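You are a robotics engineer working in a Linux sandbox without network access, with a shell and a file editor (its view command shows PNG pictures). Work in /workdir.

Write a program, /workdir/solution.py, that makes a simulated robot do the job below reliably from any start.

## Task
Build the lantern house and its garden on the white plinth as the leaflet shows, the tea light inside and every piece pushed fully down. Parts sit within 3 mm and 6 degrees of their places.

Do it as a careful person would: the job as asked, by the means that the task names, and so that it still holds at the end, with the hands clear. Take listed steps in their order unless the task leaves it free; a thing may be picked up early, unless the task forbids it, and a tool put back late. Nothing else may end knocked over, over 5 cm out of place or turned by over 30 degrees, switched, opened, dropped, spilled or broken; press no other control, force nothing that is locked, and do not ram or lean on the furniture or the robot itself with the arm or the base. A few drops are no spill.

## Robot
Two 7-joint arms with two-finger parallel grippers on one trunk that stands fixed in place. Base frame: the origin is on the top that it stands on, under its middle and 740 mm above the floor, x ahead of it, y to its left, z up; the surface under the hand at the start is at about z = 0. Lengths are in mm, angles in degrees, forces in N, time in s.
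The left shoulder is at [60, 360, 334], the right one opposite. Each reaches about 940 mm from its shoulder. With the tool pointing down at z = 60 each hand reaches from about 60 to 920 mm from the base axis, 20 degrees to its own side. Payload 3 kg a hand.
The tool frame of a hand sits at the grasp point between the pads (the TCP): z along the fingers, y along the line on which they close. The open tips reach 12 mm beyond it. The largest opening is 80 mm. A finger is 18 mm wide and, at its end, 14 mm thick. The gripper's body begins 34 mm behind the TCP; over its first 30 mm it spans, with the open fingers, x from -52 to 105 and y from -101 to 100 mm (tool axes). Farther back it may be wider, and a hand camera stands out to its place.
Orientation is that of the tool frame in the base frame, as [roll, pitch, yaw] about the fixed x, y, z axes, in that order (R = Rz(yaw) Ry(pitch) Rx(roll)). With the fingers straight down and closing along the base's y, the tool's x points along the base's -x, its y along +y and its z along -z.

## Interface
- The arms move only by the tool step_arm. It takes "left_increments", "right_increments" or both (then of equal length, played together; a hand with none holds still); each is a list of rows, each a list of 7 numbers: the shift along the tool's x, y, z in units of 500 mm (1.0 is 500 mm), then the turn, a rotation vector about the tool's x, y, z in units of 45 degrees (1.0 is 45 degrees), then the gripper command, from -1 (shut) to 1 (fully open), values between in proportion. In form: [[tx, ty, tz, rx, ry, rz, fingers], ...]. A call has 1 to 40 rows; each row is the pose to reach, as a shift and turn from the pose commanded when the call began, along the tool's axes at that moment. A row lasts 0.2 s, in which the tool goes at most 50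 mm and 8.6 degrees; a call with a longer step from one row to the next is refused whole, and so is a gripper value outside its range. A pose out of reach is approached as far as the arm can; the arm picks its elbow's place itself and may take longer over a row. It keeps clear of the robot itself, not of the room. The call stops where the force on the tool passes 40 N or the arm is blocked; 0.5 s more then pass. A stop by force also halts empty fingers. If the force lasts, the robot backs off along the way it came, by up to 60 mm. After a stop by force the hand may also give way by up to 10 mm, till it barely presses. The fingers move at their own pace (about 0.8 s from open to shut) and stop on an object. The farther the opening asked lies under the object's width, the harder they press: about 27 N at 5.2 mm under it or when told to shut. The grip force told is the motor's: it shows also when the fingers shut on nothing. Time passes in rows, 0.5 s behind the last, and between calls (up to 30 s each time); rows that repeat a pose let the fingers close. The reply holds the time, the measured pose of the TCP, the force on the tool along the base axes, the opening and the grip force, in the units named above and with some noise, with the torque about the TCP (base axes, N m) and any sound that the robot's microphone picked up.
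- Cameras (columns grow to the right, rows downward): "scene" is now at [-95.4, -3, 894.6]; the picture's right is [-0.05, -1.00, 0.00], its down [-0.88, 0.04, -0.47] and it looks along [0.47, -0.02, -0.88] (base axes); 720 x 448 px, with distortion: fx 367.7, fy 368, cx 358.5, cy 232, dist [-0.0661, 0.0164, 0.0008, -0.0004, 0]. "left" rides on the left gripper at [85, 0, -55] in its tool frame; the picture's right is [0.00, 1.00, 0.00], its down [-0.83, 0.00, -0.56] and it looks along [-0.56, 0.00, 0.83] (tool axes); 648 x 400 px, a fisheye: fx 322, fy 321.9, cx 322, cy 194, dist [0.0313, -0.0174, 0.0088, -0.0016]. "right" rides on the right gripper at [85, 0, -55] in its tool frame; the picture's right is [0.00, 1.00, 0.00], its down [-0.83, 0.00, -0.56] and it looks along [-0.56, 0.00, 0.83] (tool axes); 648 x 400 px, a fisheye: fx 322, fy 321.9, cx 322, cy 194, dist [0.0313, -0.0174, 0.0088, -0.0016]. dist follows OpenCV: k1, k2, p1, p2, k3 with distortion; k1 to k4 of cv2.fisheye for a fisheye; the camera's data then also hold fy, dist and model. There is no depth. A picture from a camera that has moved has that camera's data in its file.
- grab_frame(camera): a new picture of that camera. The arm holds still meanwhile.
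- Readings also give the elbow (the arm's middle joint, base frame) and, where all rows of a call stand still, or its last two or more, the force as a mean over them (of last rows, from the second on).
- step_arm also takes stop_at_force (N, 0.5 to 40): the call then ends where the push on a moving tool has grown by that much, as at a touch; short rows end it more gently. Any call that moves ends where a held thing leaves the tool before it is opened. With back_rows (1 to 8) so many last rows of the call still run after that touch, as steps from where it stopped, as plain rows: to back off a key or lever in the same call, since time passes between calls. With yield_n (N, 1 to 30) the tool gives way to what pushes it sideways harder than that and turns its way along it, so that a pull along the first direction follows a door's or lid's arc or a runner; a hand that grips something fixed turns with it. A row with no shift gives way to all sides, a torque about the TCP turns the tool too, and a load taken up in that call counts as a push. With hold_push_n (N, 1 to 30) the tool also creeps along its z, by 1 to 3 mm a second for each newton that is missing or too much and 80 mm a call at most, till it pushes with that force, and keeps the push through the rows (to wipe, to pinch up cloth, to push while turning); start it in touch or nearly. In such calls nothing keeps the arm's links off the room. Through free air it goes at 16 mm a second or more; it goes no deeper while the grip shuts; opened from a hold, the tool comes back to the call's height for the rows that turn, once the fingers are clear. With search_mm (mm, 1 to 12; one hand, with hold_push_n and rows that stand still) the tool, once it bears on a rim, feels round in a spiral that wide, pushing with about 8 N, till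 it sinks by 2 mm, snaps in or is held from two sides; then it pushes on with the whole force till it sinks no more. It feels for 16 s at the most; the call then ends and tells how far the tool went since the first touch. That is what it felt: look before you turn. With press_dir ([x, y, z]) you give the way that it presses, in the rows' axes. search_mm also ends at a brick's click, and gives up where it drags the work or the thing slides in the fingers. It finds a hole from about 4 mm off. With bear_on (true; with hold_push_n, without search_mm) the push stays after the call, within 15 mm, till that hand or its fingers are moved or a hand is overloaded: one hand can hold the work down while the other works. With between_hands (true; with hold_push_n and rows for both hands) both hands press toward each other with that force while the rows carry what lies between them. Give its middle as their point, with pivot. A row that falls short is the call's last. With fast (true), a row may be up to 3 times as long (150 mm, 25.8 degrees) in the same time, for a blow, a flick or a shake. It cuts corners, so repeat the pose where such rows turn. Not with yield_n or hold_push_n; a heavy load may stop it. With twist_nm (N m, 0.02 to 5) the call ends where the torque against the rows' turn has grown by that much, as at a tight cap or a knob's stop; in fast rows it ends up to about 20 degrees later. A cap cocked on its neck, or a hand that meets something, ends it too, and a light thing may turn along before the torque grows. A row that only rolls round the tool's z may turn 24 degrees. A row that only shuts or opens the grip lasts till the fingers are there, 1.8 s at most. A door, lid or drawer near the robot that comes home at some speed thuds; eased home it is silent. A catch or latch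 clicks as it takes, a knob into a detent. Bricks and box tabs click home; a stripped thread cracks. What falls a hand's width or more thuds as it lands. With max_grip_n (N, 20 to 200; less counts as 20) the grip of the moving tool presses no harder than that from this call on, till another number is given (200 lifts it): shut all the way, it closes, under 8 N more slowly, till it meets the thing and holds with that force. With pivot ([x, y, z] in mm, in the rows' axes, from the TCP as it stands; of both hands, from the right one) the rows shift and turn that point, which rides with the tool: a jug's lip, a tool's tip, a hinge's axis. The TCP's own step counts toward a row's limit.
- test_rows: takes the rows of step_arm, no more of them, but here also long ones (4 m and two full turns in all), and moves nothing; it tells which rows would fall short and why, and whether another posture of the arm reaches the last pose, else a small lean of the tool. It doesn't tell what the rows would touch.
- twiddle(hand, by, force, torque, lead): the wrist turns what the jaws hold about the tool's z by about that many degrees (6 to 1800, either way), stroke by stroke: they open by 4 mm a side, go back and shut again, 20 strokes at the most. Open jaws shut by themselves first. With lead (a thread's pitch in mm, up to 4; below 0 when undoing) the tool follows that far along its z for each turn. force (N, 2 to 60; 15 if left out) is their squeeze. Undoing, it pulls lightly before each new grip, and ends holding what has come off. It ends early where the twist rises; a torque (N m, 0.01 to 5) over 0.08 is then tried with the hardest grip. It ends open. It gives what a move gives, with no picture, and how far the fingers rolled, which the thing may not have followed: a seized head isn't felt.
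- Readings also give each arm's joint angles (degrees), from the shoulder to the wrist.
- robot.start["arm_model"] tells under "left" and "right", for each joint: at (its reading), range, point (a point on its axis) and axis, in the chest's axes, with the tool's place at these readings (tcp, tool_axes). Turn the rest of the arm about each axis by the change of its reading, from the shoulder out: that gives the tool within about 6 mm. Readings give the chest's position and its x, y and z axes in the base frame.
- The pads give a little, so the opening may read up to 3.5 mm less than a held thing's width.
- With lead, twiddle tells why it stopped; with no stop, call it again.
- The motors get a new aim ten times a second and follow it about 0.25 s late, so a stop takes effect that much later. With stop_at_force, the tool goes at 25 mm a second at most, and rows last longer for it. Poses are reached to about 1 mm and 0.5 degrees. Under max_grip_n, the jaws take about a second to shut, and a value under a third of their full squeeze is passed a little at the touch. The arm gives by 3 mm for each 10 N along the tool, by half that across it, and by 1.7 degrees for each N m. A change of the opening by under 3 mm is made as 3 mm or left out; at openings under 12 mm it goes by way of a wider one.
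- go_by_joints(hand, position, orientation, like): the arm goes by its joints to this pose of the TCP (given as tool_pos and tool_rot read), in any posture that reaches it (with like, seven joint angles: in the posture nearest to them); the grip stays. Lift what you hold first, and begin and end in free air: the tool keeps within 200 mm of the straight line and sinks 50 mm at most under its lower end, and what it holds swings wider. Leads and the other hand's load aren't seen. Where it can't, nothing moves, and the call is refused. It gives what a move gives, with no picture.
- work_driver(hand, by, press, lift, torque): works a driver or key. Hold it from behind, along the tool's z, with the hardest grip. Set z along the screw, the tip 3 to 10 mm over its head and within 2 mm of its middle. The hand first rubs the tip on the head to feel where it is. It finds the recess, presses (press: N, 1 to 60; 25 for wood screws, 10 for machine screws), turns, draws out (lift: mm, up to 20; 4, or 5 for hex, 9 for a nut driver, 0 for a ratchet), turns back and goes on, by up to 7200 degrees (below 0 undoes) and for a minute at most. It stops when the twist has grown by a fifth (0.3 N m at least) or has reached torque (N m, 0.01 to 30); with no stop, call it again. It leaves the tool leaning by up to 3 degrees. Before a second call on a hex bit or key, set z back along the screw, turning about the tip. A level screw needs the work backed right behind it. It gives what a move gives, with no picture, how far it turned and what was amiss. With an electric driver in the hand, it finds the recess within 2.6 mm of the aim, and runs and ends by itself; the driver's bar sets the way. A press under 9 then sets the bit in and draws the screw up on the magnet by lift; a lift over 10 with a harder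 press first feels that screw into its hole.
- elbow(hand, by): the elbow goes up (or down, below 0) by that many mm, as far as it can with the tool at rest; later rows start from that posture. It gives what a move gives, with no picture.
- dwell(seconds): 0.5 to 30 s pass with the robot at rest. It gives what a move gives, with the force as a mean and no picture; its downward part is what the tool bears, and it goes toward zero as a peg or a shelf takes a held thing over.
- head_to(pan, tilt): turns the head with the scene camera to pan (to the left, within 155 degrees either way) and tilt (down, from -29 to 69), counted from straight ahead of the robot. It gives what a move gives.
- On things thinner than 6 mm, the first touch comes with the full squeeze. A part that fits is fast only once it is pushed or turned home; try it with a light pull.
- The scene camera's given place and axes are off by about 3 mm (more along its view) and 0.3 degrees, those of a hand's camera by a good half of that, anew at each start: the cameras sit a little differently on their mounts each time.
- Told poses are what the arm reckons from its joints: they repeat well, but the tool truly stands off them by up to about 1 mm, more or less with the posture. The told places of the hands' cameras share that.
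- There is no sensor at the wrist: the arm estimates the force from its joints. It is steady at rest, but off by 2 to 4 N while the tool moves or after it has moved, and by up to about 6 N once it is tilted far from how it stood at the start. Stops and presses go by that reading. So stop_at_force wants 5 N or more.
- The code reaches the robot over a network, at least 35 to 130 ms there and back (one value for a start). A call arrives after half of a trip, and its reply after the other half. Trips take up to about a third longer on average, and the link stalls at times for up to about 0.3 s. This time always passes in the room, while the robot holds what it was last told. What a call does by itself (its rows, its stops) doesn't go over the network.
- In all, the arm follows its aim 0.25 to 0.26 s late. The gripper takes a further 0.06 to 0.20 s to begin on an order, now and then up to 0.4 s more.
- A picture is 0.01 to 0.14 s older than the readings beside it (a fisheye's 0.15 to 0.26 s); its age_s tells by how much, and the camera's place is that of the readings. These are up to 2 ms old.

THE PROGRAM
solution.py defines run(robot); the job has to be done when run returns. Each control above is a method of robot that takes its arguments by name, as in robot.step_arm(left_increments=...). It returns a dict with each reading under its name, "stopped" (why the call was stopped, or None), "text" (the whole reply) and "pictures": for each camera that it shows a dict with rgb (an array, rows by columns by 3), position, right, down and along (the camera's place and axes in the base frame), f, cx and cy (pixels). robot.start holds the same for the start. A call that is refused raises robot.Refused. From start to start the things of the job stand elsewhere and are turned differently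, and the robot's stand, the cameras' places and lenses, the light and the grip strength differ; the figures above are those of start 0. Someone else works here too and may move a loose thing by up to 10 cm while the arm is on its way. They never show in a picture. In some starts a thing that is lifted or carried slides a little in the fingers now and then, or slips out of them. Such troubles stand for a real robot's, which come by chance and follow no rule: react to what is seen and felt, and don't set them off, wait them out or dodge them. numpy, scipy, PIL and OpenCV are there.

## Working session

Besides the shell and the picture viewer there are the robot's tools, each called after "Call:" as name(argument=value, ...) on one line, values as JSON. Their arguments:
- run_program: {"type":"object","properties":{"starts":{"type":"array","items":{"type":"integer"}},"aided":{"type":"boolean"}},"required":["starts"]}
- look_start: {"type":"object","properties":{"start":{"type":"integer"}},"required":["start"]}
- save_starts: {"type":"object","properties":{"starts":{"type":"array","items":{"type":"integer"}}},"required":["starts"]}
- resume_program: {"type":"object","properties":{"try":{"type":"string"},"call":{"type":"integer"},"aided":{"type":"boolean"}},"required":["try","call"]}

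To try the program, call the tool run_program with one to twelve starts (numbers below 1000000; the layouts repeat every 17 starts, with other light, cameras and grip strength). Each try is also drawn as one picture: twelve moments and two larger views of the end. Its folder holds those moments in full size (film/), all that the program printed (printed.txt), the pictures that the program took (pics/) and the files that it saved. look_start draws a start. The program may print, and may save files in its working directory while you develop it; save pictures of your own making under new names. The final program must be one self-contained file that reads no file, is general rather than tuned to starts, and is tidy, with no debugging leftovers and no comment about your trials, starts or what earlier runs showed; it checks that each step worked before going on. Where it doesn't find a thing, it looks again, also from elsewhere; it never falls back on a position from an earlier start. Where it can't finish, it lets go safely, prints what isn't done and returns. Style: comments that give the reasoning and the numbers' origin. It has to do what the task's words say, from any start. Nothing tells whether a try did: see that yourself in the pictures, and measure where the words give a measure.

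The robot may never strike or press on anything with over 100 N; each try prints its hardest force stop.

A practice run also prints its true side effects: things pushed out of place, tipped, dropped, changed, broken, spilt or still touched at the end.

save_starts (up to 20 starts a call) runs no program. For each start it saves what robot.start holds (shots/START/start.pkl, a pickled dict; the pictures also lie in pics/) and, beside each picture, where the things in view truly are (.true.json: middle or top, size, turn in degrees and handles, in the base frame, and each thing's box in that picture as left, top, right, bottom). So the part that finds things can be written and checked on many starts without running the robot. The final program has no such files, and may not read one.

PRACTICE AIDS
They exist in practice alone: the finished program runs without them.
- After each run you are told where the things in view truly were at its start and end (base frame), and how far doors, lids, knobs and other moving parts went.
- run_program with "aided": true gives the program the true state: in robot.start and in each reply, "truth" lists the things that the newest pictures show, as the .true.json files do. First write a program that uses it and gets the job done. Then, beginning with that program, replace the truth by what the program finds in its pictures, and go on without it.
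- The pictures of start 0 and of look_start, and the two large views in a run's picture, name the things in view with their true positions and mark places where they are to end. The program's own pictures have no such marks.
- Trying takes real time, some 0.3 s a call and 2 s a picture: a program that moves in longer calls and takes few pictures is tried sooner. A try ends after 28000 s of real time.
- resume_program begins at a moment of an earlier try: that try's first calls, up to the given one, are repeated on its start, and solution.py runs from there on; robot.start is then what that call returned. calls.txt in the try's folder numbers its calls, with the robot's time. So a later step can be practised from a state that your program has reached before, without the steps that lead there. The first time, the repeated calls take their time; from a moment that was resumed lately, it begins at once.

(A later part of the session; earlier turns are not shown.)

```bash
cd /workdir; cut -c1-170 runs/023*/log.txt | head -90
```

```text
== #558 picket fence t=997.0 cpu=2
  locate picket fence [566] True [s0.81 c0.88 g0.42 e0.84] [-0.1  0.7  0.1  0.   0.  -0. ] 0.7 TRUE d [ 0.4  0.3 -0.1] tilt 0 dyaw -0.1
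  plan 12.1 ('right', 58, 78, 30, 2) 4.1s
  locate picket fence [566, 571] True [s0.80 c0.88 g0.45 e0.85] [-0.2  0.6  0.1  0.   0.   0.2] 0.6 TRUE d [ 0.5  0.2 -0. ] tilt 0 dyaw -0.0
  #574 take w 57.7 [s0.80 c0.86 g0.49 e0.87]
  hold picket fence [581, 582] [s0.99 c0.78 g0.47 e0.87] [ 4.9 -0.3 10.4 -0.2  2.2  0.2] w 57.4 TRUE d [0.8 0.4 0.1] tilt 2 dyaw -0.1
      #583 {} [-15.1  -0.1 -23.   -0.1   0.1   0.1] f [ 0.1 -0.2 -0.8] t 1040.0
      #584 {} [ -8.   -0.1 -13.2  -0.    0.3   0.1] f [-0.1 -0.6 -0.5] t 1041.4
    #585 step_arm ['stopped in row 4 (right hand): the force on the tool changed by as much as was asked; the commanded pose now l']
      #585 {'stop_a': 6} [ 0.  -0.1 -0.3  0.3  0.3 -0.1] f [0.9 0.3 0.3] t 1043.1
      #586 {'hold_p': 12} [ 0.1 -0.4  0.1  0.2 -0.1 -0.1] f [-1.6 -0.5 12.5] t 1045.2
      #587 {} [ 0.1 -0.4  0.2  0.2 -0.  -0.1] f [-0.1  0.   3.3] t 1046.4
  confirm picket fence [591, 592] True [s0.81 c0.63 g0.39 e0.86] [ 0.2  0.2 -0.1  0.  -0.   0. ] 0.3 TRUE d [0.3 0.2 0.2] tilt 0 dyaw 0.1
== #593 picket fence t=1055.1 cpu=12
  locate picket fence [600] True [s0.80 c0.90 g0.37 e0.82] [ 0.   0.5  0.   0.  -0.   0.2] 0.5 TRUE d [ 0.9  0.1 -0. ] tilt 0 dyaw -0.1
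  plan 12.3 ('right', 58, 78, 30, 2) 4.1s
  locate picket fence [600, 605] True [s0.80 c0.92 g0.35 e0.82] [-0.1  0.5  0.2  0.  -0.   0.1] 0.6 TRUE d [ 0.4  0.2 -0. ] tilt 0 dyaw 0.0
  #608 take w 57.7 [s0.80 c0.92 g0.36 e0.83]
  hold picket fence [617, 618] [s0.98 c0.80 g0.73 e0.82] [ 5.1  0.  10.2  0.1  0.5  0.4] w 57.4 TRUE d [ 0.3  0.7 -0.2] tilt 0 dyaw -0.6
      #619 {} [-14.1  -0.1 -23.   -0.1   0.   -0.1] f [ 1.5 -1.1  1.2] t 1101.4
      #620 {} [ -7.5   0.6 -13.3  -0.    0.1  -0. ] f [ 0.8 -1.1  0.4] t 1102.9
    #621 step_arm ['stopped in row 3 (right hand): the force on the tool changed by as much as was asked; the commanded pose now l']
      #621 {'stop_a': 6} [-5.  -0.3 -8.6 -0.1  0.1 -0. ] f [ 1.3 -1.1 -0.8] t 1104.1
      #622 {'hold_p': 5} [ 0.   0.   0.2 -0.   0.1 -0. ] f [ 1.5 -1.9  0.8] t 1106.2
      #623 {'stop_a': 6} [ 0.   0.   0.2 -0.   0.1 -0. ] f [ 1.4 -1.9  1.6] t 1107.0
      #624 {'hold_p': 12} [ 0.2 -0.1  0.2 -0.   0.  -0. ] f [ 0.  -2.3 11.3] t 1109.1
      #625 {} [ 0.1 -0.1  0.3 -0.   0.1 -0. ] f [ 0.9 -2.   4.7] t 1110.3
  confirm picket fence [629, 630] True [s0.81 c0.64 g0.44 e0.82] [ 0.2 -0.  -0.   0.  -0.   0.3] 0.2 TRUE d [0.3 0.3 0.1] tilt 0 dyaw -0.6
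== #632 snowman t=1120.2 cpu=24
  locate* snowman [640, 643] True [s0.97 c0.94 g0.82 e0.78] [ 334.3 -150.7   12.5] yaw 32 lean 94 TRUE d [ 0.3 -0.7 -0.5] tilt 94 [6.2 6.2 6.1] 3.3s
  locate snowman [640, 643] True [s0.97 c0.95 g0.82 e0.78] [ 334.3 -150.7   12.6] yaw 32 lean 94 TRUE d [ 0.3 -0.7 -0.4] tilt 94 [6.1] 0.2s
  pass 15.2 ('right', array([390.,   0., 230.]), 12.6, 30) 0.4s
  pass inf None 0.1s
  pass inf None 0.1s
  pass 6.4 ('left', array([320.,   0., 230.]), 12.6, 0) 0.2s
  plan 22.7 ('right', 26, 46, 90, 2) 7.3s
  locate snowman [640, 643, 648] True [s0.97 c0.92 g0.80 e0.77] [ 334.3 -150.7   12.9] yaw 31 lean 94 TRUE d [ 0.3 -0.7 -0.1] tilt 94 [6.] 0.3s
  #651 take w 25.2 [s0.87 c0.91 g0.81 e0.76]
  pass 6.0 ('left', array([390.,   0., 230.]), 12.6, 0) 0.2s
  hold snowman [660, 661] [s0.73 c0.89 g0.04 e0.59] [-1.  -0.1  0.4  0.4  0.2 -0.3] w 25.2 TRUE d [ 0.3 -0.1 -0.6] tilt 45
  #664 take w 12.5 [s0.87 c0.91 g0.81 e0.76]
  hold snowman [674, 675] [s0.76 c0.89 g0.51 e0.81] [ 0.2  0.6  0.5  0.1 -0.5  0.1] w 12.5 TRUE d [-0.4 -0.5 -0.5] tilt 1
      #676 {} [  0.1  -1.  -24.8  -0.2  -0.    0.1] f [ 0.1 -0.3 -1.3] t 1201.5
      #677 {} [  0.1   0.7 -13.4   0.3   0.1  -0.4] f [ 0.4 -0.3 -0.2] t 1202.7
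      #678 {'stop_a': 6} [ 0.4 -0.4  0.1 -0.1 -0.   0.1] f [ 0.7  0.1 -0.1] t 1204.1
      #679 {'hold_p': 12} [ 0.8  0.4  0.4 -0.3  0.1  0.1] f [ 0.1  1.8 10.5] t 1206.2
      #680 {} [ 0.6  0.1  0.5 -0.3  0.1  0.1] f [ 1.4 -0.1  5.7] t 1207.4
  confirm snowman [684, 685] True [s0.86 c0.91 g0.45 e0.70] [ 0.9 -0.2 -0.1  0.   0.  -0. ] 0.9 TRUE d [ 1.  -0.4 -0.1] tilt 0
  confirm side wall [690, 693, 696, 699] True [s0.29 c0.71 g0.60 e0.78] [-0.1 -0.2  0.   0.   0.  -0. ] 0.2 TRUE d [1.1 0.7 0. ] tilt 0 dyaw 0.1
  locate side wall [690, 693, 696, 699] False [s0.13 c0.49 g0.25 e0.67] [254.3  -0.1  45.6] yaw 91 lean 0 TRUE d [ 0.3 -0.1 -0.4] tilt 0 dyaw 0.1 [3.4 3.4] 0.6s
  confirm side wall [690, 693, 696, 699] None [s0.14 c0.47 g0.21 e0.67] [-0.2 -0.6 -0.   0.   0.   0.1] 0.6 TRUE d [-0.1  0.4  0. ] tilt 0 dyaw 0.1
  confirm door gable [690, 693, 696, 699] True [s0.49 c0.78 g0.71 e0.72] [ 0.9 -0.1  0.  -0.   0.  -0.2] 0.9 TRUE d [1.5 0.1 0. ] tilt 0 dyaw -0.1
  confirm window gable [690, 693, 696, 699] True [s0.57 c0.67 g0.52 e0.72] [ 1.4  0.2  0.  -0.   0.  -0.3] 1.5 TRUE d [1.7 0.4 0. ] tilt 0 dyaw -0.2
  confirm dark fir half [690, 693, 696, 699] True [s0.76 c0.79 g0.58 e0.77] [ 0.2 -0.1 -0.   0.   0.   0.2] 0.2 TRUE d [0.7 0.  0. ] tilt 0 dyaw 0.3
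  confirm dark fir half [690, 693, 696, 699] True [s0.78 c0.75 g0.56 e0.79] [ 0.  -0.1 -0.  -0.   0.  -0. ] 0.1 TRUE d [ 0.7  0.1 -0. ] tilt 0 dyaw 0.1
  confirm picket fence [690, 693, 696, 699] True [s0.66 c0.62 g0.34 e0.83] [ 0.2  0.1 -0.  -0.   0.  -0.1] 0.2 TRUE d [ 0.8  0.2 -0. ] tilt 0 dyaw 0.0
  confirm picket fence [690, 693, 696, 699] True [s0.70 c0.51 g0.24 e0.78] [ 0.2 -0.  -0.  -0.   0.   0.4] 0.2 TRUE d [ 0.8  0.3 -0. ] tilt 0 dyaw -0.5
  confirm pale fir half [690, 693, 696, 699] True [s0.85 c0.77 g0.50 e0.75] [-0.7 -0.4  0.   0.   0.   0.2] 0.8 TRUE d [1.  0.3 0.1] tilt 1 dyaw 0.3
  confirm pale fir half [690, 693, 696, 699] True [s0.65 c0.64 g0.32 e0.71] [-0.3  0.3 -0.   0.   0.  -0.3] 0.4 TRUE d [ 0.4  0.9 -0. ] tilt 0 dyaw -0.2
  confirm roof [690, 693, 696, 699] True [s0.82 c0.93 g0.72 e0.83] [-0.1 -0.3  0.1 -0.  -0.   0. ] 0.3 TRUE d [ 1.2 -0.   0.6] tilt 0 dyaw 0.1
  confirm snowman [690, 693, 696, 699] True [s0.76 c0.87 g0.39 e0.74] [-0.1  0.2 -0.3 -0.   0.   0.1] 0.4 TRUE d [ 0.9  0.4 -0.2] tilt 0
  locate chimney [690, 693, 696, 699] False [s0.72 c0.26 g-0.62 e0.15] [294.1  25.1 132.6] yaw 84 lean 4 TRUE d [-302.9  368.1  120.8] tilt 88 [-0.8 -1.1] 0.6s
  confirm chimney [690, 693, 696, 699] False [s0.75 c0.28 g-0.60 e0.13] [-0.6 -0.8 -0.   0.   0.  -0.1] 1.0 TRUE d [-303.1  344.1  122. ] tilt 88
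  locate chimney [703] False [s0.70 c0.59 g-0.29 e0.25] [293.5   0.6 133.7] yaw 88 lean 2 TRUE d [-303.5  343.6  121.9] tilt 88 [0.4 0.2] 0.2s
  confirm chimney [703] False [s0.70 c0.56 g-0.33 e0.19] [-0.1 -1.5  0.   0.   0.  -1.6] 1.5 TRUE d [-304.1  343.9  122. ] tilt 88
  locate chimney [705, 708, 711] False [s0.72 c0.42 g-0.45 e0.15] [293.8   0.4 133. ] yaw 88 lean 2 TRUE d [-303.2  343.4  121.2] tilt 88 [-0.5 -0.6] 0.4s
  confirm chimney [705, 708, 711] False [s0.71 c0.41 g-0.46 e0.13] [ 0.2 -0.5  0.   0.   0.  -0.7] 0.5 TRUE d [-304.3  343.5  122. ] tilt 88
  locate* chimney [715, 718] True [s0.78 c0.76 g0.49 e0.88] [ 596.8 -339.8   13.5] yaw 158 lean 86 TRUE d [-0.2  3.4  1.5] tilt 88 [5.  4.5 4.5] 2.1s
  locate* chimney [722, 726] True [s0.80 c0.90 g0.83 e0.82] [ 597.5 -342.9   11.9] yaw 156 lean 88 TRUE d [ 0.6  0.3 -0.1] tilt 88 [6.1 6.1 5.4] 2.1s
  locate chimney [722, 726] True [s0.80 c0.90 g0.83 e0.82] [ 597.5 -342.9   11.8] yaw 156 lean 88 TRUE d [ 0.6  0.3 -0.1] tilt 88 [6.1] 0.1s
  locate tea light [690, 693, 696, 699] False [s0.00 c0.00 g0.00 e0.00] [293.9   1.1  37. ] yaw 0 lean 0  [0. 0.] 0.8s
  confirm tea light [690, 693, 696, 699] None [s0.00 c0.00 g0.00 e0.00] [ 0. -0. -0. -0.  0. -0.] 0.0 
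== #726 chimney t=1310.7 cpu=75
  locate* chimney [732, 735] True [s0.73 c0.89 g0.84 e0.85] [ 597.  -342.8   11.3] yaw 156 lean 88 TRUE d [ 0.1  0.4 -0.7] tilt 88 [6.2 6.2 5.4] 2.1s
  locate chimney [732, 735] True [s0.73 c0.89 g0.84 e0.85] [ 596.9 -342.7   11.1] yaw 156 lean 88 TRUE d [-0.   0.5 -0.9] tilt 88 [6.2] 0.1s
  pass inf None 0.0s
  pass 11.7 ('left', array([320.,   0., 230.]), 25, 0) 0.1s
  pass 7.2 ('left', array([390.,  80., 170.]), 25, 0) 0.3s
  plan 19.7 ('right', 22, 42, 90, 2) 3.3s
  locate chimney [732, 735, 740] True [s0.72 c0.90 g0.86 e0.84] [ 597.2 -342.    10.7] yaw 156 lean 88 TRUE d [ 0.3  1.2 -1.3] tilt 88 [6.1] 0.1s
  #743 take w 21.8 [s0.60 c0.91 g0.89 e0.78]
  pass 11.3 ('left', array([320., 160., 230.]), 25, 0) 0.1s
  hold chimney [752, 753] [s0.69 c0.92 g0.20 e0.84] [ 1.3 -0.4 -0.3  0.3  0.5  0.1] w 21.8 TRUE d [ 0.9 -0.6 -0.2] tilt 47
  #756 take w 23.8 [s0.60 c0.91 g0.89 e0.78]
  hold chimney [765, 766] [s0.74 c0.92 g0.43 e0.83] [ 0.1  0.3 -0.4 -0.1  0.7  0.1] w 23.8 TRUE d [ 0.1 -0.3 -0.2] tilt 0 dyaw -0.0
      #767 {} [ -0.2  -0.2 -38.9  -0.3   0.1   0.2] f [ 0.3 -1.2 -0.6] t 1379.5
      #768 {} [ -0.1   0.2 -27.1   0.3   0.1  -0.3] f [ 1.2 -1.2 -0.2] t 1380.6
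      #769 {'stop_a': 6} [ 0.2 -0.1 -0.3 -0.2  0.2 -0.4] f [ 0.8 -0.3  1.1] t 1382.6
      #770 {'hold_p': 12} [ 0.   0.9 -0.1 -0.3  0.3 -0.3] f [ 0.7 -0.3 12.4] t 1384.7
      #771 {} [ 0.1  0.1 -0.2 -0.2  0.3 -0.4] f [ 1.9 -0.4  5. ] t 1385.9
```

```bash
cd /workdir; ls; ls dev; wc -l dev/*.py; cat dev/mk.sh; cat dev/L.sh; cat dev/o.sh
```

```text
dev
pics
runs
shots
solution.py
start0
L.sh
a_head.py
b_kit.py
base0.py
c_fit.py
c_room.py
c_view.py
d_motion.py
e1.py
e2.py
e3.py
e4.py
e5.py
e6.py
e7.py
e7b.py
e8.py
e9.py
e_job.py
mk.sh
o.sh
off.py
sub.py
t1.py
t_find.py
t_replay.py
vis.py
x_aid.py
x_aided.py
x_log.py
x_resume.py
x_truth.py
    87 dev/a_head.py
   297 dev/b_kit.py
    51 dev/base0.py
   210 dev/c_fit.py
   216 dev/c_room.py
   157 dev/c_view.py
   380 dev/d_motion.py
    10 dev/e1.py
    30 dev/e2.py
    35 dev/e3.py
    23 dev/e4.py
    62 dev/e5.py
    39 dev/e6.py
    12 dev/e7.py
     6 dev/e7b.py
    29 dev/e8.py
    15 dev/e9.py
   636 dev/e_job.py
   142 dev/off.py
     8 dev/sub.py
     9 dev/t1.py
    14 dev/t_find.py
    41 dev/t_replay.py
    45 dev/vis.py
    29 dev/x_aid.py
    16 dev/x_aided.py
   112 dev/x_log.py
    14 dev/x_resume.py
    17 dev/x_truth.py
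  2742 total
#!/bin/bash
cd /workdir; cat dev/a_head.py dev/b_kit.py dev/c_view.py dev/c_fit.py dev/c_room.py dev/d_motion.py dev/e_job.py dev/x_truth.py dev/x_log.py "$@" > solution.py; python3 -c "import solution" && wc -l solution.py
#!/bin/bash
# L.sh run [from-regex] [n] : log without insertion rows
grep -v "^      #" /workdir/runs/$1/log.txt | sed -n "/${2:-.}/,\$p" | cut -c1-170 | head -${3:-60}
#!/bin/bash
# run an offline script with the library in front
cd /workdir; f=/tmp/k$$.py; cat dev/a_head.py dev/b_kit.py dev/c_view.py dev/c_fit.py dev/c_room.py dev/d_motion.py $(ls dev/e_job.py 2>/dev/null) dev/off.py dev/x_truth.py $1 > $f; shift; OMP_NUM_THREADS=1 OPENBLAS_NUM_THREADS=1 python3 $f "$@"; rm $f
```

```bash
cd /workdir; cat dev/a_head.py dev/b_kit.py
```

```text
"""Builds the lantern house and its garden on the plinth, in the leaflet's order."""
import contextlib
import copy
import itertools
from dataclasses import dataclass, replace

import cv2
import numpy as np
from scipy.spatial import cKDTree
from scipy.spatial.transform import Rotation


class Trouble(Exception):
    """A step did not work; the caller looks again and retries, or gives up."""


# ---------------------------------------------------------------------------
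# Poses: 4 x 4 matrices, in mm and degrees
# ---------------------------------------------------------------------------

def pose(x=0.0, y=0.0, z=0.0, roll=0.0, pitch=0.0, yaw=0.0):
    result = np.eye(4)
    result[:3, :3] = Rotation.from_euler("xyz", [roll, pitch, yaw], degrees=True).as_matrix()
    result[:3, 3] = x, y, z
    return result


def frame(origin, z_axis, x_towards):
    """The pose at origin with this z axis and its x as near to x_towards as can be."""
    result = np.eye(4)
    result[:3, 2] = unit(z_axis)
    result[:3, 1] = unit(np.cross(z_axis, x_towards))
    result[:3, 0] = np.cross(result[:3, 1], result[:3, 2])
    result[:3, 3] = origin
    return result


def twist(step):
    """The pose for a shift and a rotation vector (six numbers), or a stack of such."""
    step = np.array(step, float)
    result = np.tile(np.eye(4), step.shape[:-1] + (1, 1))
    result[..., :3, :3] = Rotation.from_rotvec(step[..., 3:], degrees=True).as_matrix()
    result[..., :3, 3] = step[..., :3]
    return result


def between(start, end):
    """The shift and rotation vector, in start's axes, that lead from start to end."""
    change = inverse(start) @ end
    return np.r_[change[:3, 3], Rotation.from_matrix(change[:3, :3]).as_rotvec(degrees=True)]


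def apart(start, end):
    """Distance and angle between two poses."""
    step = between(start, end)
    return norm(step[:3]), norm(step[3:])


def apply(transform, points):
    """Transforms points (n x 3) by one pose or by a stack of poses."""
    return np.asarray(points) @ np.swapaxes(transform[..., :3, :3], -1, -2) + transform[..., None, :3, 3]


def spot(transform, point):
    return transform[:3, :3] @ point + transform[:3, 3]


def raised(transform, height):
    return pose(z=height) @ transform


def heading(transform):
    return np.degrees(np.arctan2(transform[1, 0], transform[0, 0]))


def lean(transform):
    """The angle between a pose's z axis and the vertical."""
    return np.degrees(np.arccos(np.clip(transform[2, 2], -1, 1)))


def unit(vectors):
    return vectors / (norm(vectors, axis=-1, keepdims=True) + 1e-12)


inverse, norm = np.linalg.inv, np.linalg.norm
DOWN = pose(pitch=180)  # the tool with its fingers straight down
RANDOM = np.random.default_rng(0)


# ---------------------------------------------------------------------------
# The kit: shapes, grips and seats. All sizes are measured in hand-camera
# pictures, rectified onto the part's plane. A part's frame has its origin in
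# the middle of its foot and z up; a plate's faces look along y.
# ---------------------------------------------------------------------------

# Each material's tint, log(red / green) and log(blue / green), and its grey level in shade and in full light.
# The first two, what is not modelled and the leaflet's print, are mostly grey but may show any colour.
COLOURS = {"unknown": (0, 0, 20, 255), "print": (0, 0, 120, 255),
           "table": (-0.14, 0.105, 55, 180), "white": (0, 0, 80, 255),
           "wood": (0.2, -0.35, 50, 200), "burnt": (0.2, -0.2, 5, 45), "brown": (0.32, -0.37, 25, 85),
           "red": (0.97, -0.06, 25, 85), "blue": (-0.35, 0.43, 25, 80), "yellow": (0.33, -0.85, 35, 150),
           "dark green": (-0.45, -0.4, 18, 55), "pale green": (-0.44, -0.64, 30, 90),
           "brick": (0.58, -0.3, 30, 120), "scarlet": (0.9, -0.02, 35, 130), "black": (-0.02, 0.05, 8, 75)}
MATERIALS = list(COLOURS)


def prism(outline, low, high, material, rim=None, place=np.eye(4)):
    """Faces (material, corners) of an anticlockwise outline drawn out along z. A slit to a hole has no sides."""
    bottom, top = (apply(place, [(x, y, z) for x, y in outline]) for z in (low, high))
    strokes = [(outline[i - 1], outline[i]) for i in range(len(outline))]
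    sides = [(rim or material, np.array([bottom[i - 1], bottom[i], top[i], top[i - 1]]))
             for i, stroke in enumerate(strokes) if stroke[::-1] not in strokes]
    return [(material, top), (material, bottom[::-1])] + sides


def lathe(profile, place=np.eye(4)):
    """Faces of a turned body; each (radius, height, material) ends a band of that material."""
    faces, ring = [], np.array(circle(0, 0, 1.005, 20))
    for (r0, z0, _), (r1, z1, material) in zip(profile, profile[1:]):
        lower, upper = (apply(place, np.c_[ring * r, np.full(len(ring), z)]) for r, z in ((r0, z0), (r1, z1)))
        if r0 == 0 or r1 == 0:
            faces.append((material, upper[::-1] if r0 == 0 else lower))
        else:
            faces += [(material, np.array([lower[i - 1], lower[i], upper[i], upper[i - 1]])) for i in range(len(ring))]
    return faces


def circle(x, y, radius, count, first=0, last=360):
    angles = np.radians(np.linspace(first, last, count, endpoint=last - first < 360))
    return list(zip(x + radius * np.cos(angles), y + radius * np.sin(angles)))


def oblong(x, y, length, width):
    return [(x + a * length / 2, y + b * width / 2) for a, b in ((-1, -1), (1, -1), (1, 1), (-1, 1))]


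def mirrored(half):
    """A symmetric outline from its right half, given from the foot upward."""
    return half + [(-x, z) for x, z in half[::-1] if x]


def plate(half, material, tab=0, marks=(), rim="burnt"):
    """A 4 mm laser-cut plate: burnt rim, a bare 11 mm tab of this length and yellow marks."""
    faces = prism(mirrored(half), -2, 2, material, rim, pose(roll=90))
    if tab:
        faces += prism(oblong(0, 6.5, tab, 11), -2, 2, "wood", place=pose(roll=90))
    for mark in marks:
        faces += prism(mark, -2.2, 2.2, "yellow", place=pose(roll=90))[:2]
    return faces


class Shape:
    """Flat, coloured faces, with sample points on them and along their edges."""

    def __init__(self, faces, spacing=3.0):
        self.material = np.array([MATERIALS.index(material) for material, _ in faces])
        corners = [np.asarray(points, float) for _, points in faces]
        areas = np.array([np.cross(points, np.roll(points, -1, 0)).sum(0) / 2 for points in corners])
        self.normal, self.anchor = unit(areas), np.array([points[0] for points in corners])
        self.corners = np.unique(np.vstack(corners).round(2), axis=0)
        self.centre = (self.corners.min(0) + self.corners.max(0)) / 2
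        self.radius = norm(self.corners - self.centre, axis=1).max()
        # A fisheye bends straight lines, so outlines are drawn in pieces of 20 mm at most.
        self.outlines = [np.vstack([np.linspace(a, b, int(norm(b - a) / 20) + 1, endpoint=False)
                                    for a, b in zip(points, np.roll(points, -1, 0))]) for points in corners]
        self.sample_faces(corners, norm(areas, axis=1), spacing)
        self.sample_edges(corners)
        self.dense = thinned(np.vstack([self.corners, self.edge_point, self.point]), 3)
        self.sparse = thinned(self.dense, 12)

    def sample_faces(self, corners, areas, spacing):
        samples = []
        for face, points in enumerate(corners):
            plane = frame(points[0], self.normal[face], points[1] - points[0])
            flat = apply(inverse(plane), points)
            steps = [np.linspace(a, b, 2 * int((b - a) / spacing) + 3)[1::2] for a, b in zip(flat.min(0), flat.max(0))]
            grid = np.stack(np.meshgrid(*steps), -1).reshape(-1, 3)
            grid = grid[within(flat, grid)]
            share = areas[face] / max(len(grid), 1)
            height = apply(inverse(plane), self.anchor)[:, 2]
            for mark in np.flatnonzero((self.normal @ self.normal[face] > 0.9999) & (height > 0.01) & (height < 0.5)):
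                grid = grid[~within(apply(inverse(plane), corners[mark]), grid)]
            samples.append(np.c_[apply(plane, grid), np.tile([share, face], (len(grid), 1))])
        samples = np.vstack(samples)
        self.point, self.area, self.face = samples[:, :3], samples[:, 3], samples[:, 4].astype(int)

    def sample_edges(self, corners):
        sides = [(face, a, b) for face, points in enumerate(corners) for a, b in zip(points, np.roll(points, -1, 0))]
        owner = {(*a.round(2), *b.round(2)): face for face, a, b in sides}
        samples = []
        for face, a, b in sides:
            count = min(int(norm(b - a) / 2.5) + 1, 30)
            rest = [*unit(b - a), norm(b - a) / count, face, owner.get((*b.round(2), *a.round(2)), -1)]
            samples.append(np.c_[np.linspace(a, b, 2 * count + 1)[1::2], np.tile(rest, (count, 1))])
        samples = np.vstack(samples)
        self.edge_point, self.edge_way, self.edge_length = samples[:, :3], samples[:, 3:6], samples[:, 6]
        self.edge_face, self.edge_neighbour = samples[:, 7:].astype(int).T


def within(outline, points):
    """Which points lie inside an outline, going by x and y."""
    a, b, x, y = outline, np.roll(outline, -1, 0), points[:, :1], points[:, 1:2]
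    crossing = a[:, 0] + (y - a[:, 1]) * (b[:, 0] - a[:, 0]) / (b[:, 1] - a[:, 1] + 1e-12)
    return (((a[:, 1] > y) != (b[:, 1] > y)) & (crossing > x)).sum(1) % 2 == 1


def thinned(points, cell):
    """The first point in each cube of this size."""
    return points[np.sort(np.unique(np.round(points / cell), axis=0, return_index=True)[1])]


@dataclass
class Grip:
    tool: np.ndarray  # the tool's pose in the part's frame
    width: float      # of the part between the pads
    cost: float       # how much less it is liked than the best grip


def grips(height, width, tilts, cost=0.0, x=0.0, yaw=0.0):
    """Grips at one point, with the tool tilted about its closing line (0: from above, 90: from +x)."""
    return [Grip(pose(yaw=yaw) @ pose(x, 0, height, pitch=tilt) @ DOWN, width, cost) for tilt in tilts]


def rim_grips(width, places, cost=0.0):
    """Grips across the rim of a plate that lies flat, or nearly: (x, z, the closing line's angle to x)."""
    # The tips, 12 mm past the TCP and 18 mm wide, end just short of the plate's underside.
    return [Grip(pose(side * x, -1.5, z, pitch=90 - side * angle) @ pose(roll=90) @ pose(pitch=tilt)
                 @ pose(z=abs(tilt) / 8 - 12), width, cost + abs(tilt) / 10)
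            for x, z, angle in places for side in (1, -1) for tilt in (0, 25, -25)]


def face_grips(shape):
    """Grips on a plate's faces from all round its right half, for one that leans on something."""
    found, points = [], shape.dense - shape.centre
    for angle in range(0, 181, 30):
        across, _, along = apply(pose(pitch=-angle), points).T
        x, _, z = shape.centre + pose(pitch=angle)[:3, 2] * (along[np.abs(across) < 3].max() - 6)
        found += grips(z, 4, (angle - 30, angle, angle + 30), 1.5, x)
    # The gripper's body, 44 mm wide, begins 34 mm behind the TCP.
    behind = [apply(inverse(grip.tool), shape.dense) for grip in found]
    return [grip for grip, local in zip(found, behind) if local[:, 2].min() > -31]


@dataclass
class Kind:
    name: str
    shape: Shape
    turns: int = 1            # it looks the same after 1 / turns of a turn about z
    telltales: tuple = ()     # the materials by which it is sought
    rests: tuple = ((0, 0),)  # (roll, pitch) of the ways it can lie
    entry: float = 0.0        # how far it sinks from the first possible touch to its seat
    grips: tuple = ()

    def __post_init__(self):
        """Adds each grip with the hand turned round, unless that is just a grip on the part's twin side."""
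        variants, self.grips = self.grips, []
        for grip in [replace(grip, tool=grip.tool @ pose(yaw=yaw)) for grip in variants for yaw in (0, 180)]:
            if not any(np.abs(twin.tool - old.tool).max() < 0.01 for twin in self.twin_grips(grip) for old in self.grips):
                self.grips.append(grip)

    def twins(self):
        return [pose(yaw=360 * i / self.turns) for i in range(self.turns)]

    def twin_grips(self, grip):
        return [replace(grip, tool=twin @ grip.tool) for twin in self.twins()]

    def apart(self, first, second):
        """Distance between the middles and angle between two poses, not counting turns that change nothing."""
        distance = norm(spot(first, self.shape.centre) - spot(second, self.shape.centre))
        if self.turns > 2:
            return distance, lean(inverse(first) @ second)
        return distance, min(apart(first @ twin, second)[1] for twin in self.twins())


LEANS = (0, 15, 30)


def flat_part(name, faces, telltale, entry, own_grips):
    shape = Shape(faces)
    return Kind(name, shape, 2, (telltale,), ((0, 0), (90, 0)), entry, own_grips + face_grips(shape))


def gable(name, colour, marks):
    outline = [(50, 12), (50, 65.5), (43.6, 70.3), (42.15, 65.5), (42.15, 40.3), (37.85, 40.3), (37.85, 66),
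               (35.8, 82.4), (0, 108.4)]
    return flat_part(name, plate(outline, colour, 40, marks), colour, 12,
                     grips(88, 4, LEANS) + rim_grips(40, [(0, 1, 0)]) + rim_grips(58, [(49, 41, 90)], 2))


def fir_outline(foot):
    return [(x, z + foot) for x, z in ((14, 0), (14, 8), (28.2, 8), (15.8, 28), (22.2, 28), (11.6, 48), (16.1, 48))]


def board(name, places, block=()):
    """A parts board. A holder is 12 mm high and reaches 6 mm beyond the foot that stands in it."""
    faces = prism(oblong(0, 0, 300, 260), 0, 8, "wood")
    for outline in [oblong(x, y, 16.4, foot + 12.4) for _, x, y, foot in places] + list(block):
        faces += prism(outline, 8, 20, "brown")
    return Kind(name, Shape(faces, 6), telltales=("wood",))


STAR = [(r * np.sin(a), 82 + r * np.cos(a)) for r, a in zip([7, 3] * 5, np.radians(np.arange(0, -360, -36)))]
DOOR = gable("door gable", "red", [[(-12, 16), (12, 16)] + circle(0, 45, 12, 9, 0, 180), STAR])
WINDOW = gable("window gable", "blue", [oblong(x, z, 12, 12) for x in (-7, 7) for z in (41, 55)])
WALL = flat_part("side wall", plate(
    [(32.3, 0), (33.8, 5), (33.8, 28), (38.2, 28), (38.2, 5), (39.7, 0), (46, 0), (46, 56)], "wood",
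    marks=[oblong(x, z, 9, 9) for x in (-20.5, -9.5, 9.5, 20.5) for z in (25.8, 36.8)]),
    "yellow", 68, grips(52, 4, LEANS) + rim_grips(56, [(24, 28, 90), (32, 28, 90), (40, 28, 90)]))
DARK_FIR = flat_part("dark fir half", plate(
    fir_outline(12) + [(7.1, 78), (3.6, 78), (2.15, 74.5), (2.15, 46)], "dark green", 20),
    "dark green", 12, grips(56, 4, LEANS) + rim_grips(28, [(0, 8.5, 0)]) + rim_grips(56, [(0, 21, 0)], 1)
    + rim_grips(44, [(0, 43, 0)], 3))
# With its pads on the faces the hand would lie across the house, so this one goes in held by its top branches.
PALE_FIR = flat_part("pale fir half", plate(
    [(2.15, 34.3), (2.15, 4), (3.7, 0)] + fir_outline(0) + [(0, 80)], "pale green"),
    "pale green", 66, grips(52, 32, LEANS, yaw=90) + rim_grips(28, [(0, -3.5, 0)]) + rim_grips(56, [(0, 9, 0)], 1))
# From each picket a slit leads the outline round the hole beside it.
FENCE = flat_part("picket fence", plate(
    [(29, 12)] + [(x + dx, z) for x in (25, 12.5) for dx, z in (
        (4, 37), (0, 42), (-4, 37), (-4, 33), (-4, 27), (-4, 19), (-8.5, 19), (-8.5, 27), (-4, 27), (-4, 33), (-8.5, 33))]
    + [(4, 37), (0, 42)], "brown", 30, rim="brown"),
    "brown", 12, grips(38, 4, LEANS) + grips(32, 58, LEANS, 2, yaw=90) + rim_grips(58, [(0, 14, 0), (0, 22, 0)])
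    + rim_grips(30, [(0, 1, 0)], 1))
# The roof's ridge runs along x; its two 4 mm slopes fall at 36.4 degrees.
ROOF = Kind("roof", Shape(
    prism(mirrored([(0, 43), (58, 0), (60.4, 3.2), (0, 48)]), -54.2, 54.2, "white", place=pose(roll=90, yaw=90))
    + plate([(54, 46.6), (54, 65.2), (12, 65.2), (12, 58.5)], "red")),
    2, ("red", "white"), ((0, 0), (133, 0), (0, 90)), 30,
    grips(62, 4, (0,)) + grips(64, 4, LEANS[1:]) + grips(58, 4, (70,), 1, 44)
    + [Grip(frame([0, 52, 7], np.array([0, -0.805, 0.593]), [1, 0, 0]), 4, 0)]
    + [Grip(frame([46 * end, 34, 20.3], np.array([-end, 0, 0]), [0, 0.805, -0.593]), 4, 0) for end in (1, -1)])
# The chimney's slot runs along x, like the ridge that it straddles.
CHIMNEY = Kind("chimney", Shape(
    prism(mirrored([(2.2, 17), (2.2, 6.3), (9, 0), (11, 0), (11, 40)]), -11, 11, "brick", place=pose(roll=90, yaw=90))
    + prism(oblong(0, 0, 24.6, 24.6), 40, 43.6, "white"), 2),
    2, ("brick",), ((0, 0), (88, 0), (0, 88), (180, 0)), 24,
    grips(40, 25, LEANS) + grips(40, 25, LEANS, 0.5, yaw=90)
    + [grip for yaw in (0, 90) for grip in grips(42, 25, (45,), 1, 5, yaw)]
    + [grip for yaw in (0, 90) for grip in grips(39, 25, (70, 90), 1, 6, yaw)]
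    + [grip for x in (5, 10) for yaw in (0, 90) for grip in grips(12, 22, (70, 90, 115, 180), x / 5, x, yaw)]
    + [Grip(pose(yaw=yaw) @ pose(7, 0, 22, 90, 0, -90), 44, 3) for yaw in (0, 90)])
SNOWMAN = Kind("snowman", Shape(lathe(
    [(0, 0, ""), (3, 0, "wood"), (3, 10, "wood"), (8, 10, "white"), (13, 17, "white"), (13, 29, "white"),
     (9.5, 35.5, "white"), (10.3, 35.6, "scarlet"), (10.3, 39, "scarlet"), (8.5, 39.1, "scarlet"), (10, 43, "white"),
     (10, 50, "white"), (8, 54, "white"), (10.5, 54, "black"), (10.5, 56.5, "black"), (6.3, 56.5, "black"),
     (6.3, 68, "black"), (0, 68, "black")]), 2.5),
    12, ("scarlet", "white", "black"), ((0, 0), (94, 0)), 10,
    grips(70, 12.6, (0,)) + grips(72, 12.6, LEANS[1:]) + grips(69, 12.6, (45,), 2, 6)
    + [grip for x in (4, 8) for grip in grips(22, 26, (90, 115, 65), x / 4, x)]
    + grips(46, 20, (70, 90, 110), 2, 5) + [Grip(pose(5, 0, 34, 90, 0, -90), 68, 3)])
TEA_LIGHT = Kind("tea light", Shape(lathe(
    [(0, 0, ""), (18.9, 0, "white"), (18.9, 18, "white"), (2.3, 18, "white"), (4.7, 25, "yellow"), (3, 31, "yellow"),
     (1, 38, "yellow"), (0, 38, "yellow")]), 2.5),
    12, ("white", "yellow"), ((0, 0), (90, 0), (133, 0)), 4,
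    grips(18, 38, (0,)) + grips(21, 38, LEANS[1:]) + grips(34, 9, LEANS, 5) + grips(7, 38, (90, 135, 180)))
PLINTH = Kind("plinth", Shape(
    prism([point for x, y, first in ((126, -71, -90), (126, 71, 0), (-126, 71, 90), (-126, -71, 180))
           for point in circle(x, y, 14, 5, first, first + 90)], 0, 18, "white", "burnt")
    + [prism(hole, 18, 18.05, "burnt")[0] for hole in [circle(105, -35, 3.2, 10)] + [
        oblong(x, y, length, 4.4) for x, y, length in (
            (0, -14, 40.5), (0, 58, 40.5), (102, 40, 20.5), (-102, 40, 20.5), (48, -68, 30.5), (-48, -68, 30.5))]]
    + lathe([(23.6, 18, ""), (23.6, 22, "wood"), (19.6, 22, "wood"), (19.6, 18, "wood")], pose(y=22)), 5),
    telltales=("white",))
# The leaflet, an A3 sheet, leans back from its foot line, which runs along y.
LEAFLET = Kind("leaflet", Shape(prism(oblong(148.5, 0, 297, 420), -3, 0, "print", place=pose(z=8, pitch=-60)), 12),
               telltales=("print",))

# What stands in each board's holders at first: (kind, x, y, length of its foot).
LEFT_HOLDERS = [(WALL, -70, -55, 92), (WALL, -5, -55, 92), (DOOR, 60, -55, 40), (WINDOW, 125, -55, 40),
                (DARK_FIR, -5, 75, 20), (DARK_FIR, 60, 75, 20)]
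RIGHT_HOLDERS = [(FENCE, -70, -75, 30), (FENCE, -10, -75, 30), (PALE_FIR, 60, -75, 28), (PALE_FIR, 120, -75, 28)]
BOARDS = [(board("house parts board", LEFT_HOLDERS), LEFT_HOLDERS),
          (board("garden parts board", RIGHT_HOLDERS, [oblong(-75, 90, 24, 24)]), RIGHT_HOLDERS)]

# The leaflet's steps 2 to 10: each part with its seat in the plinth's frame.
STEPS = [(TEA_LIGHT, pose(0, 22, 18)),
         (DOOR, pose(0, -14, 6)), (WINDOW, pose(0, 58, 6)),
         (WALL, pose(40, 22, 18, yaw=90)), (WALL, pose(-40, 22, 18, yaw=90)),
         (ROOF, pose(0, 22, 71, yaw=90)),
         (CHIMNEY, pose(0, 22, 112, yaw=90)),
         (DARK_FIR, pose(102, 40, 6)), (DARK_FIR, pose(-102, 40, 6)),
         (PALE_FIR, pose(102, 40, 18, yaw=90)), (PALE_FIR, pose(-102, 40, 18, yaw=90)),
         (FENCE, pose(48, -68, 6)), (FENCE, pose(-48, -68, 6)),
         (SNOWMAN, pose(105, -35, 8))]
```

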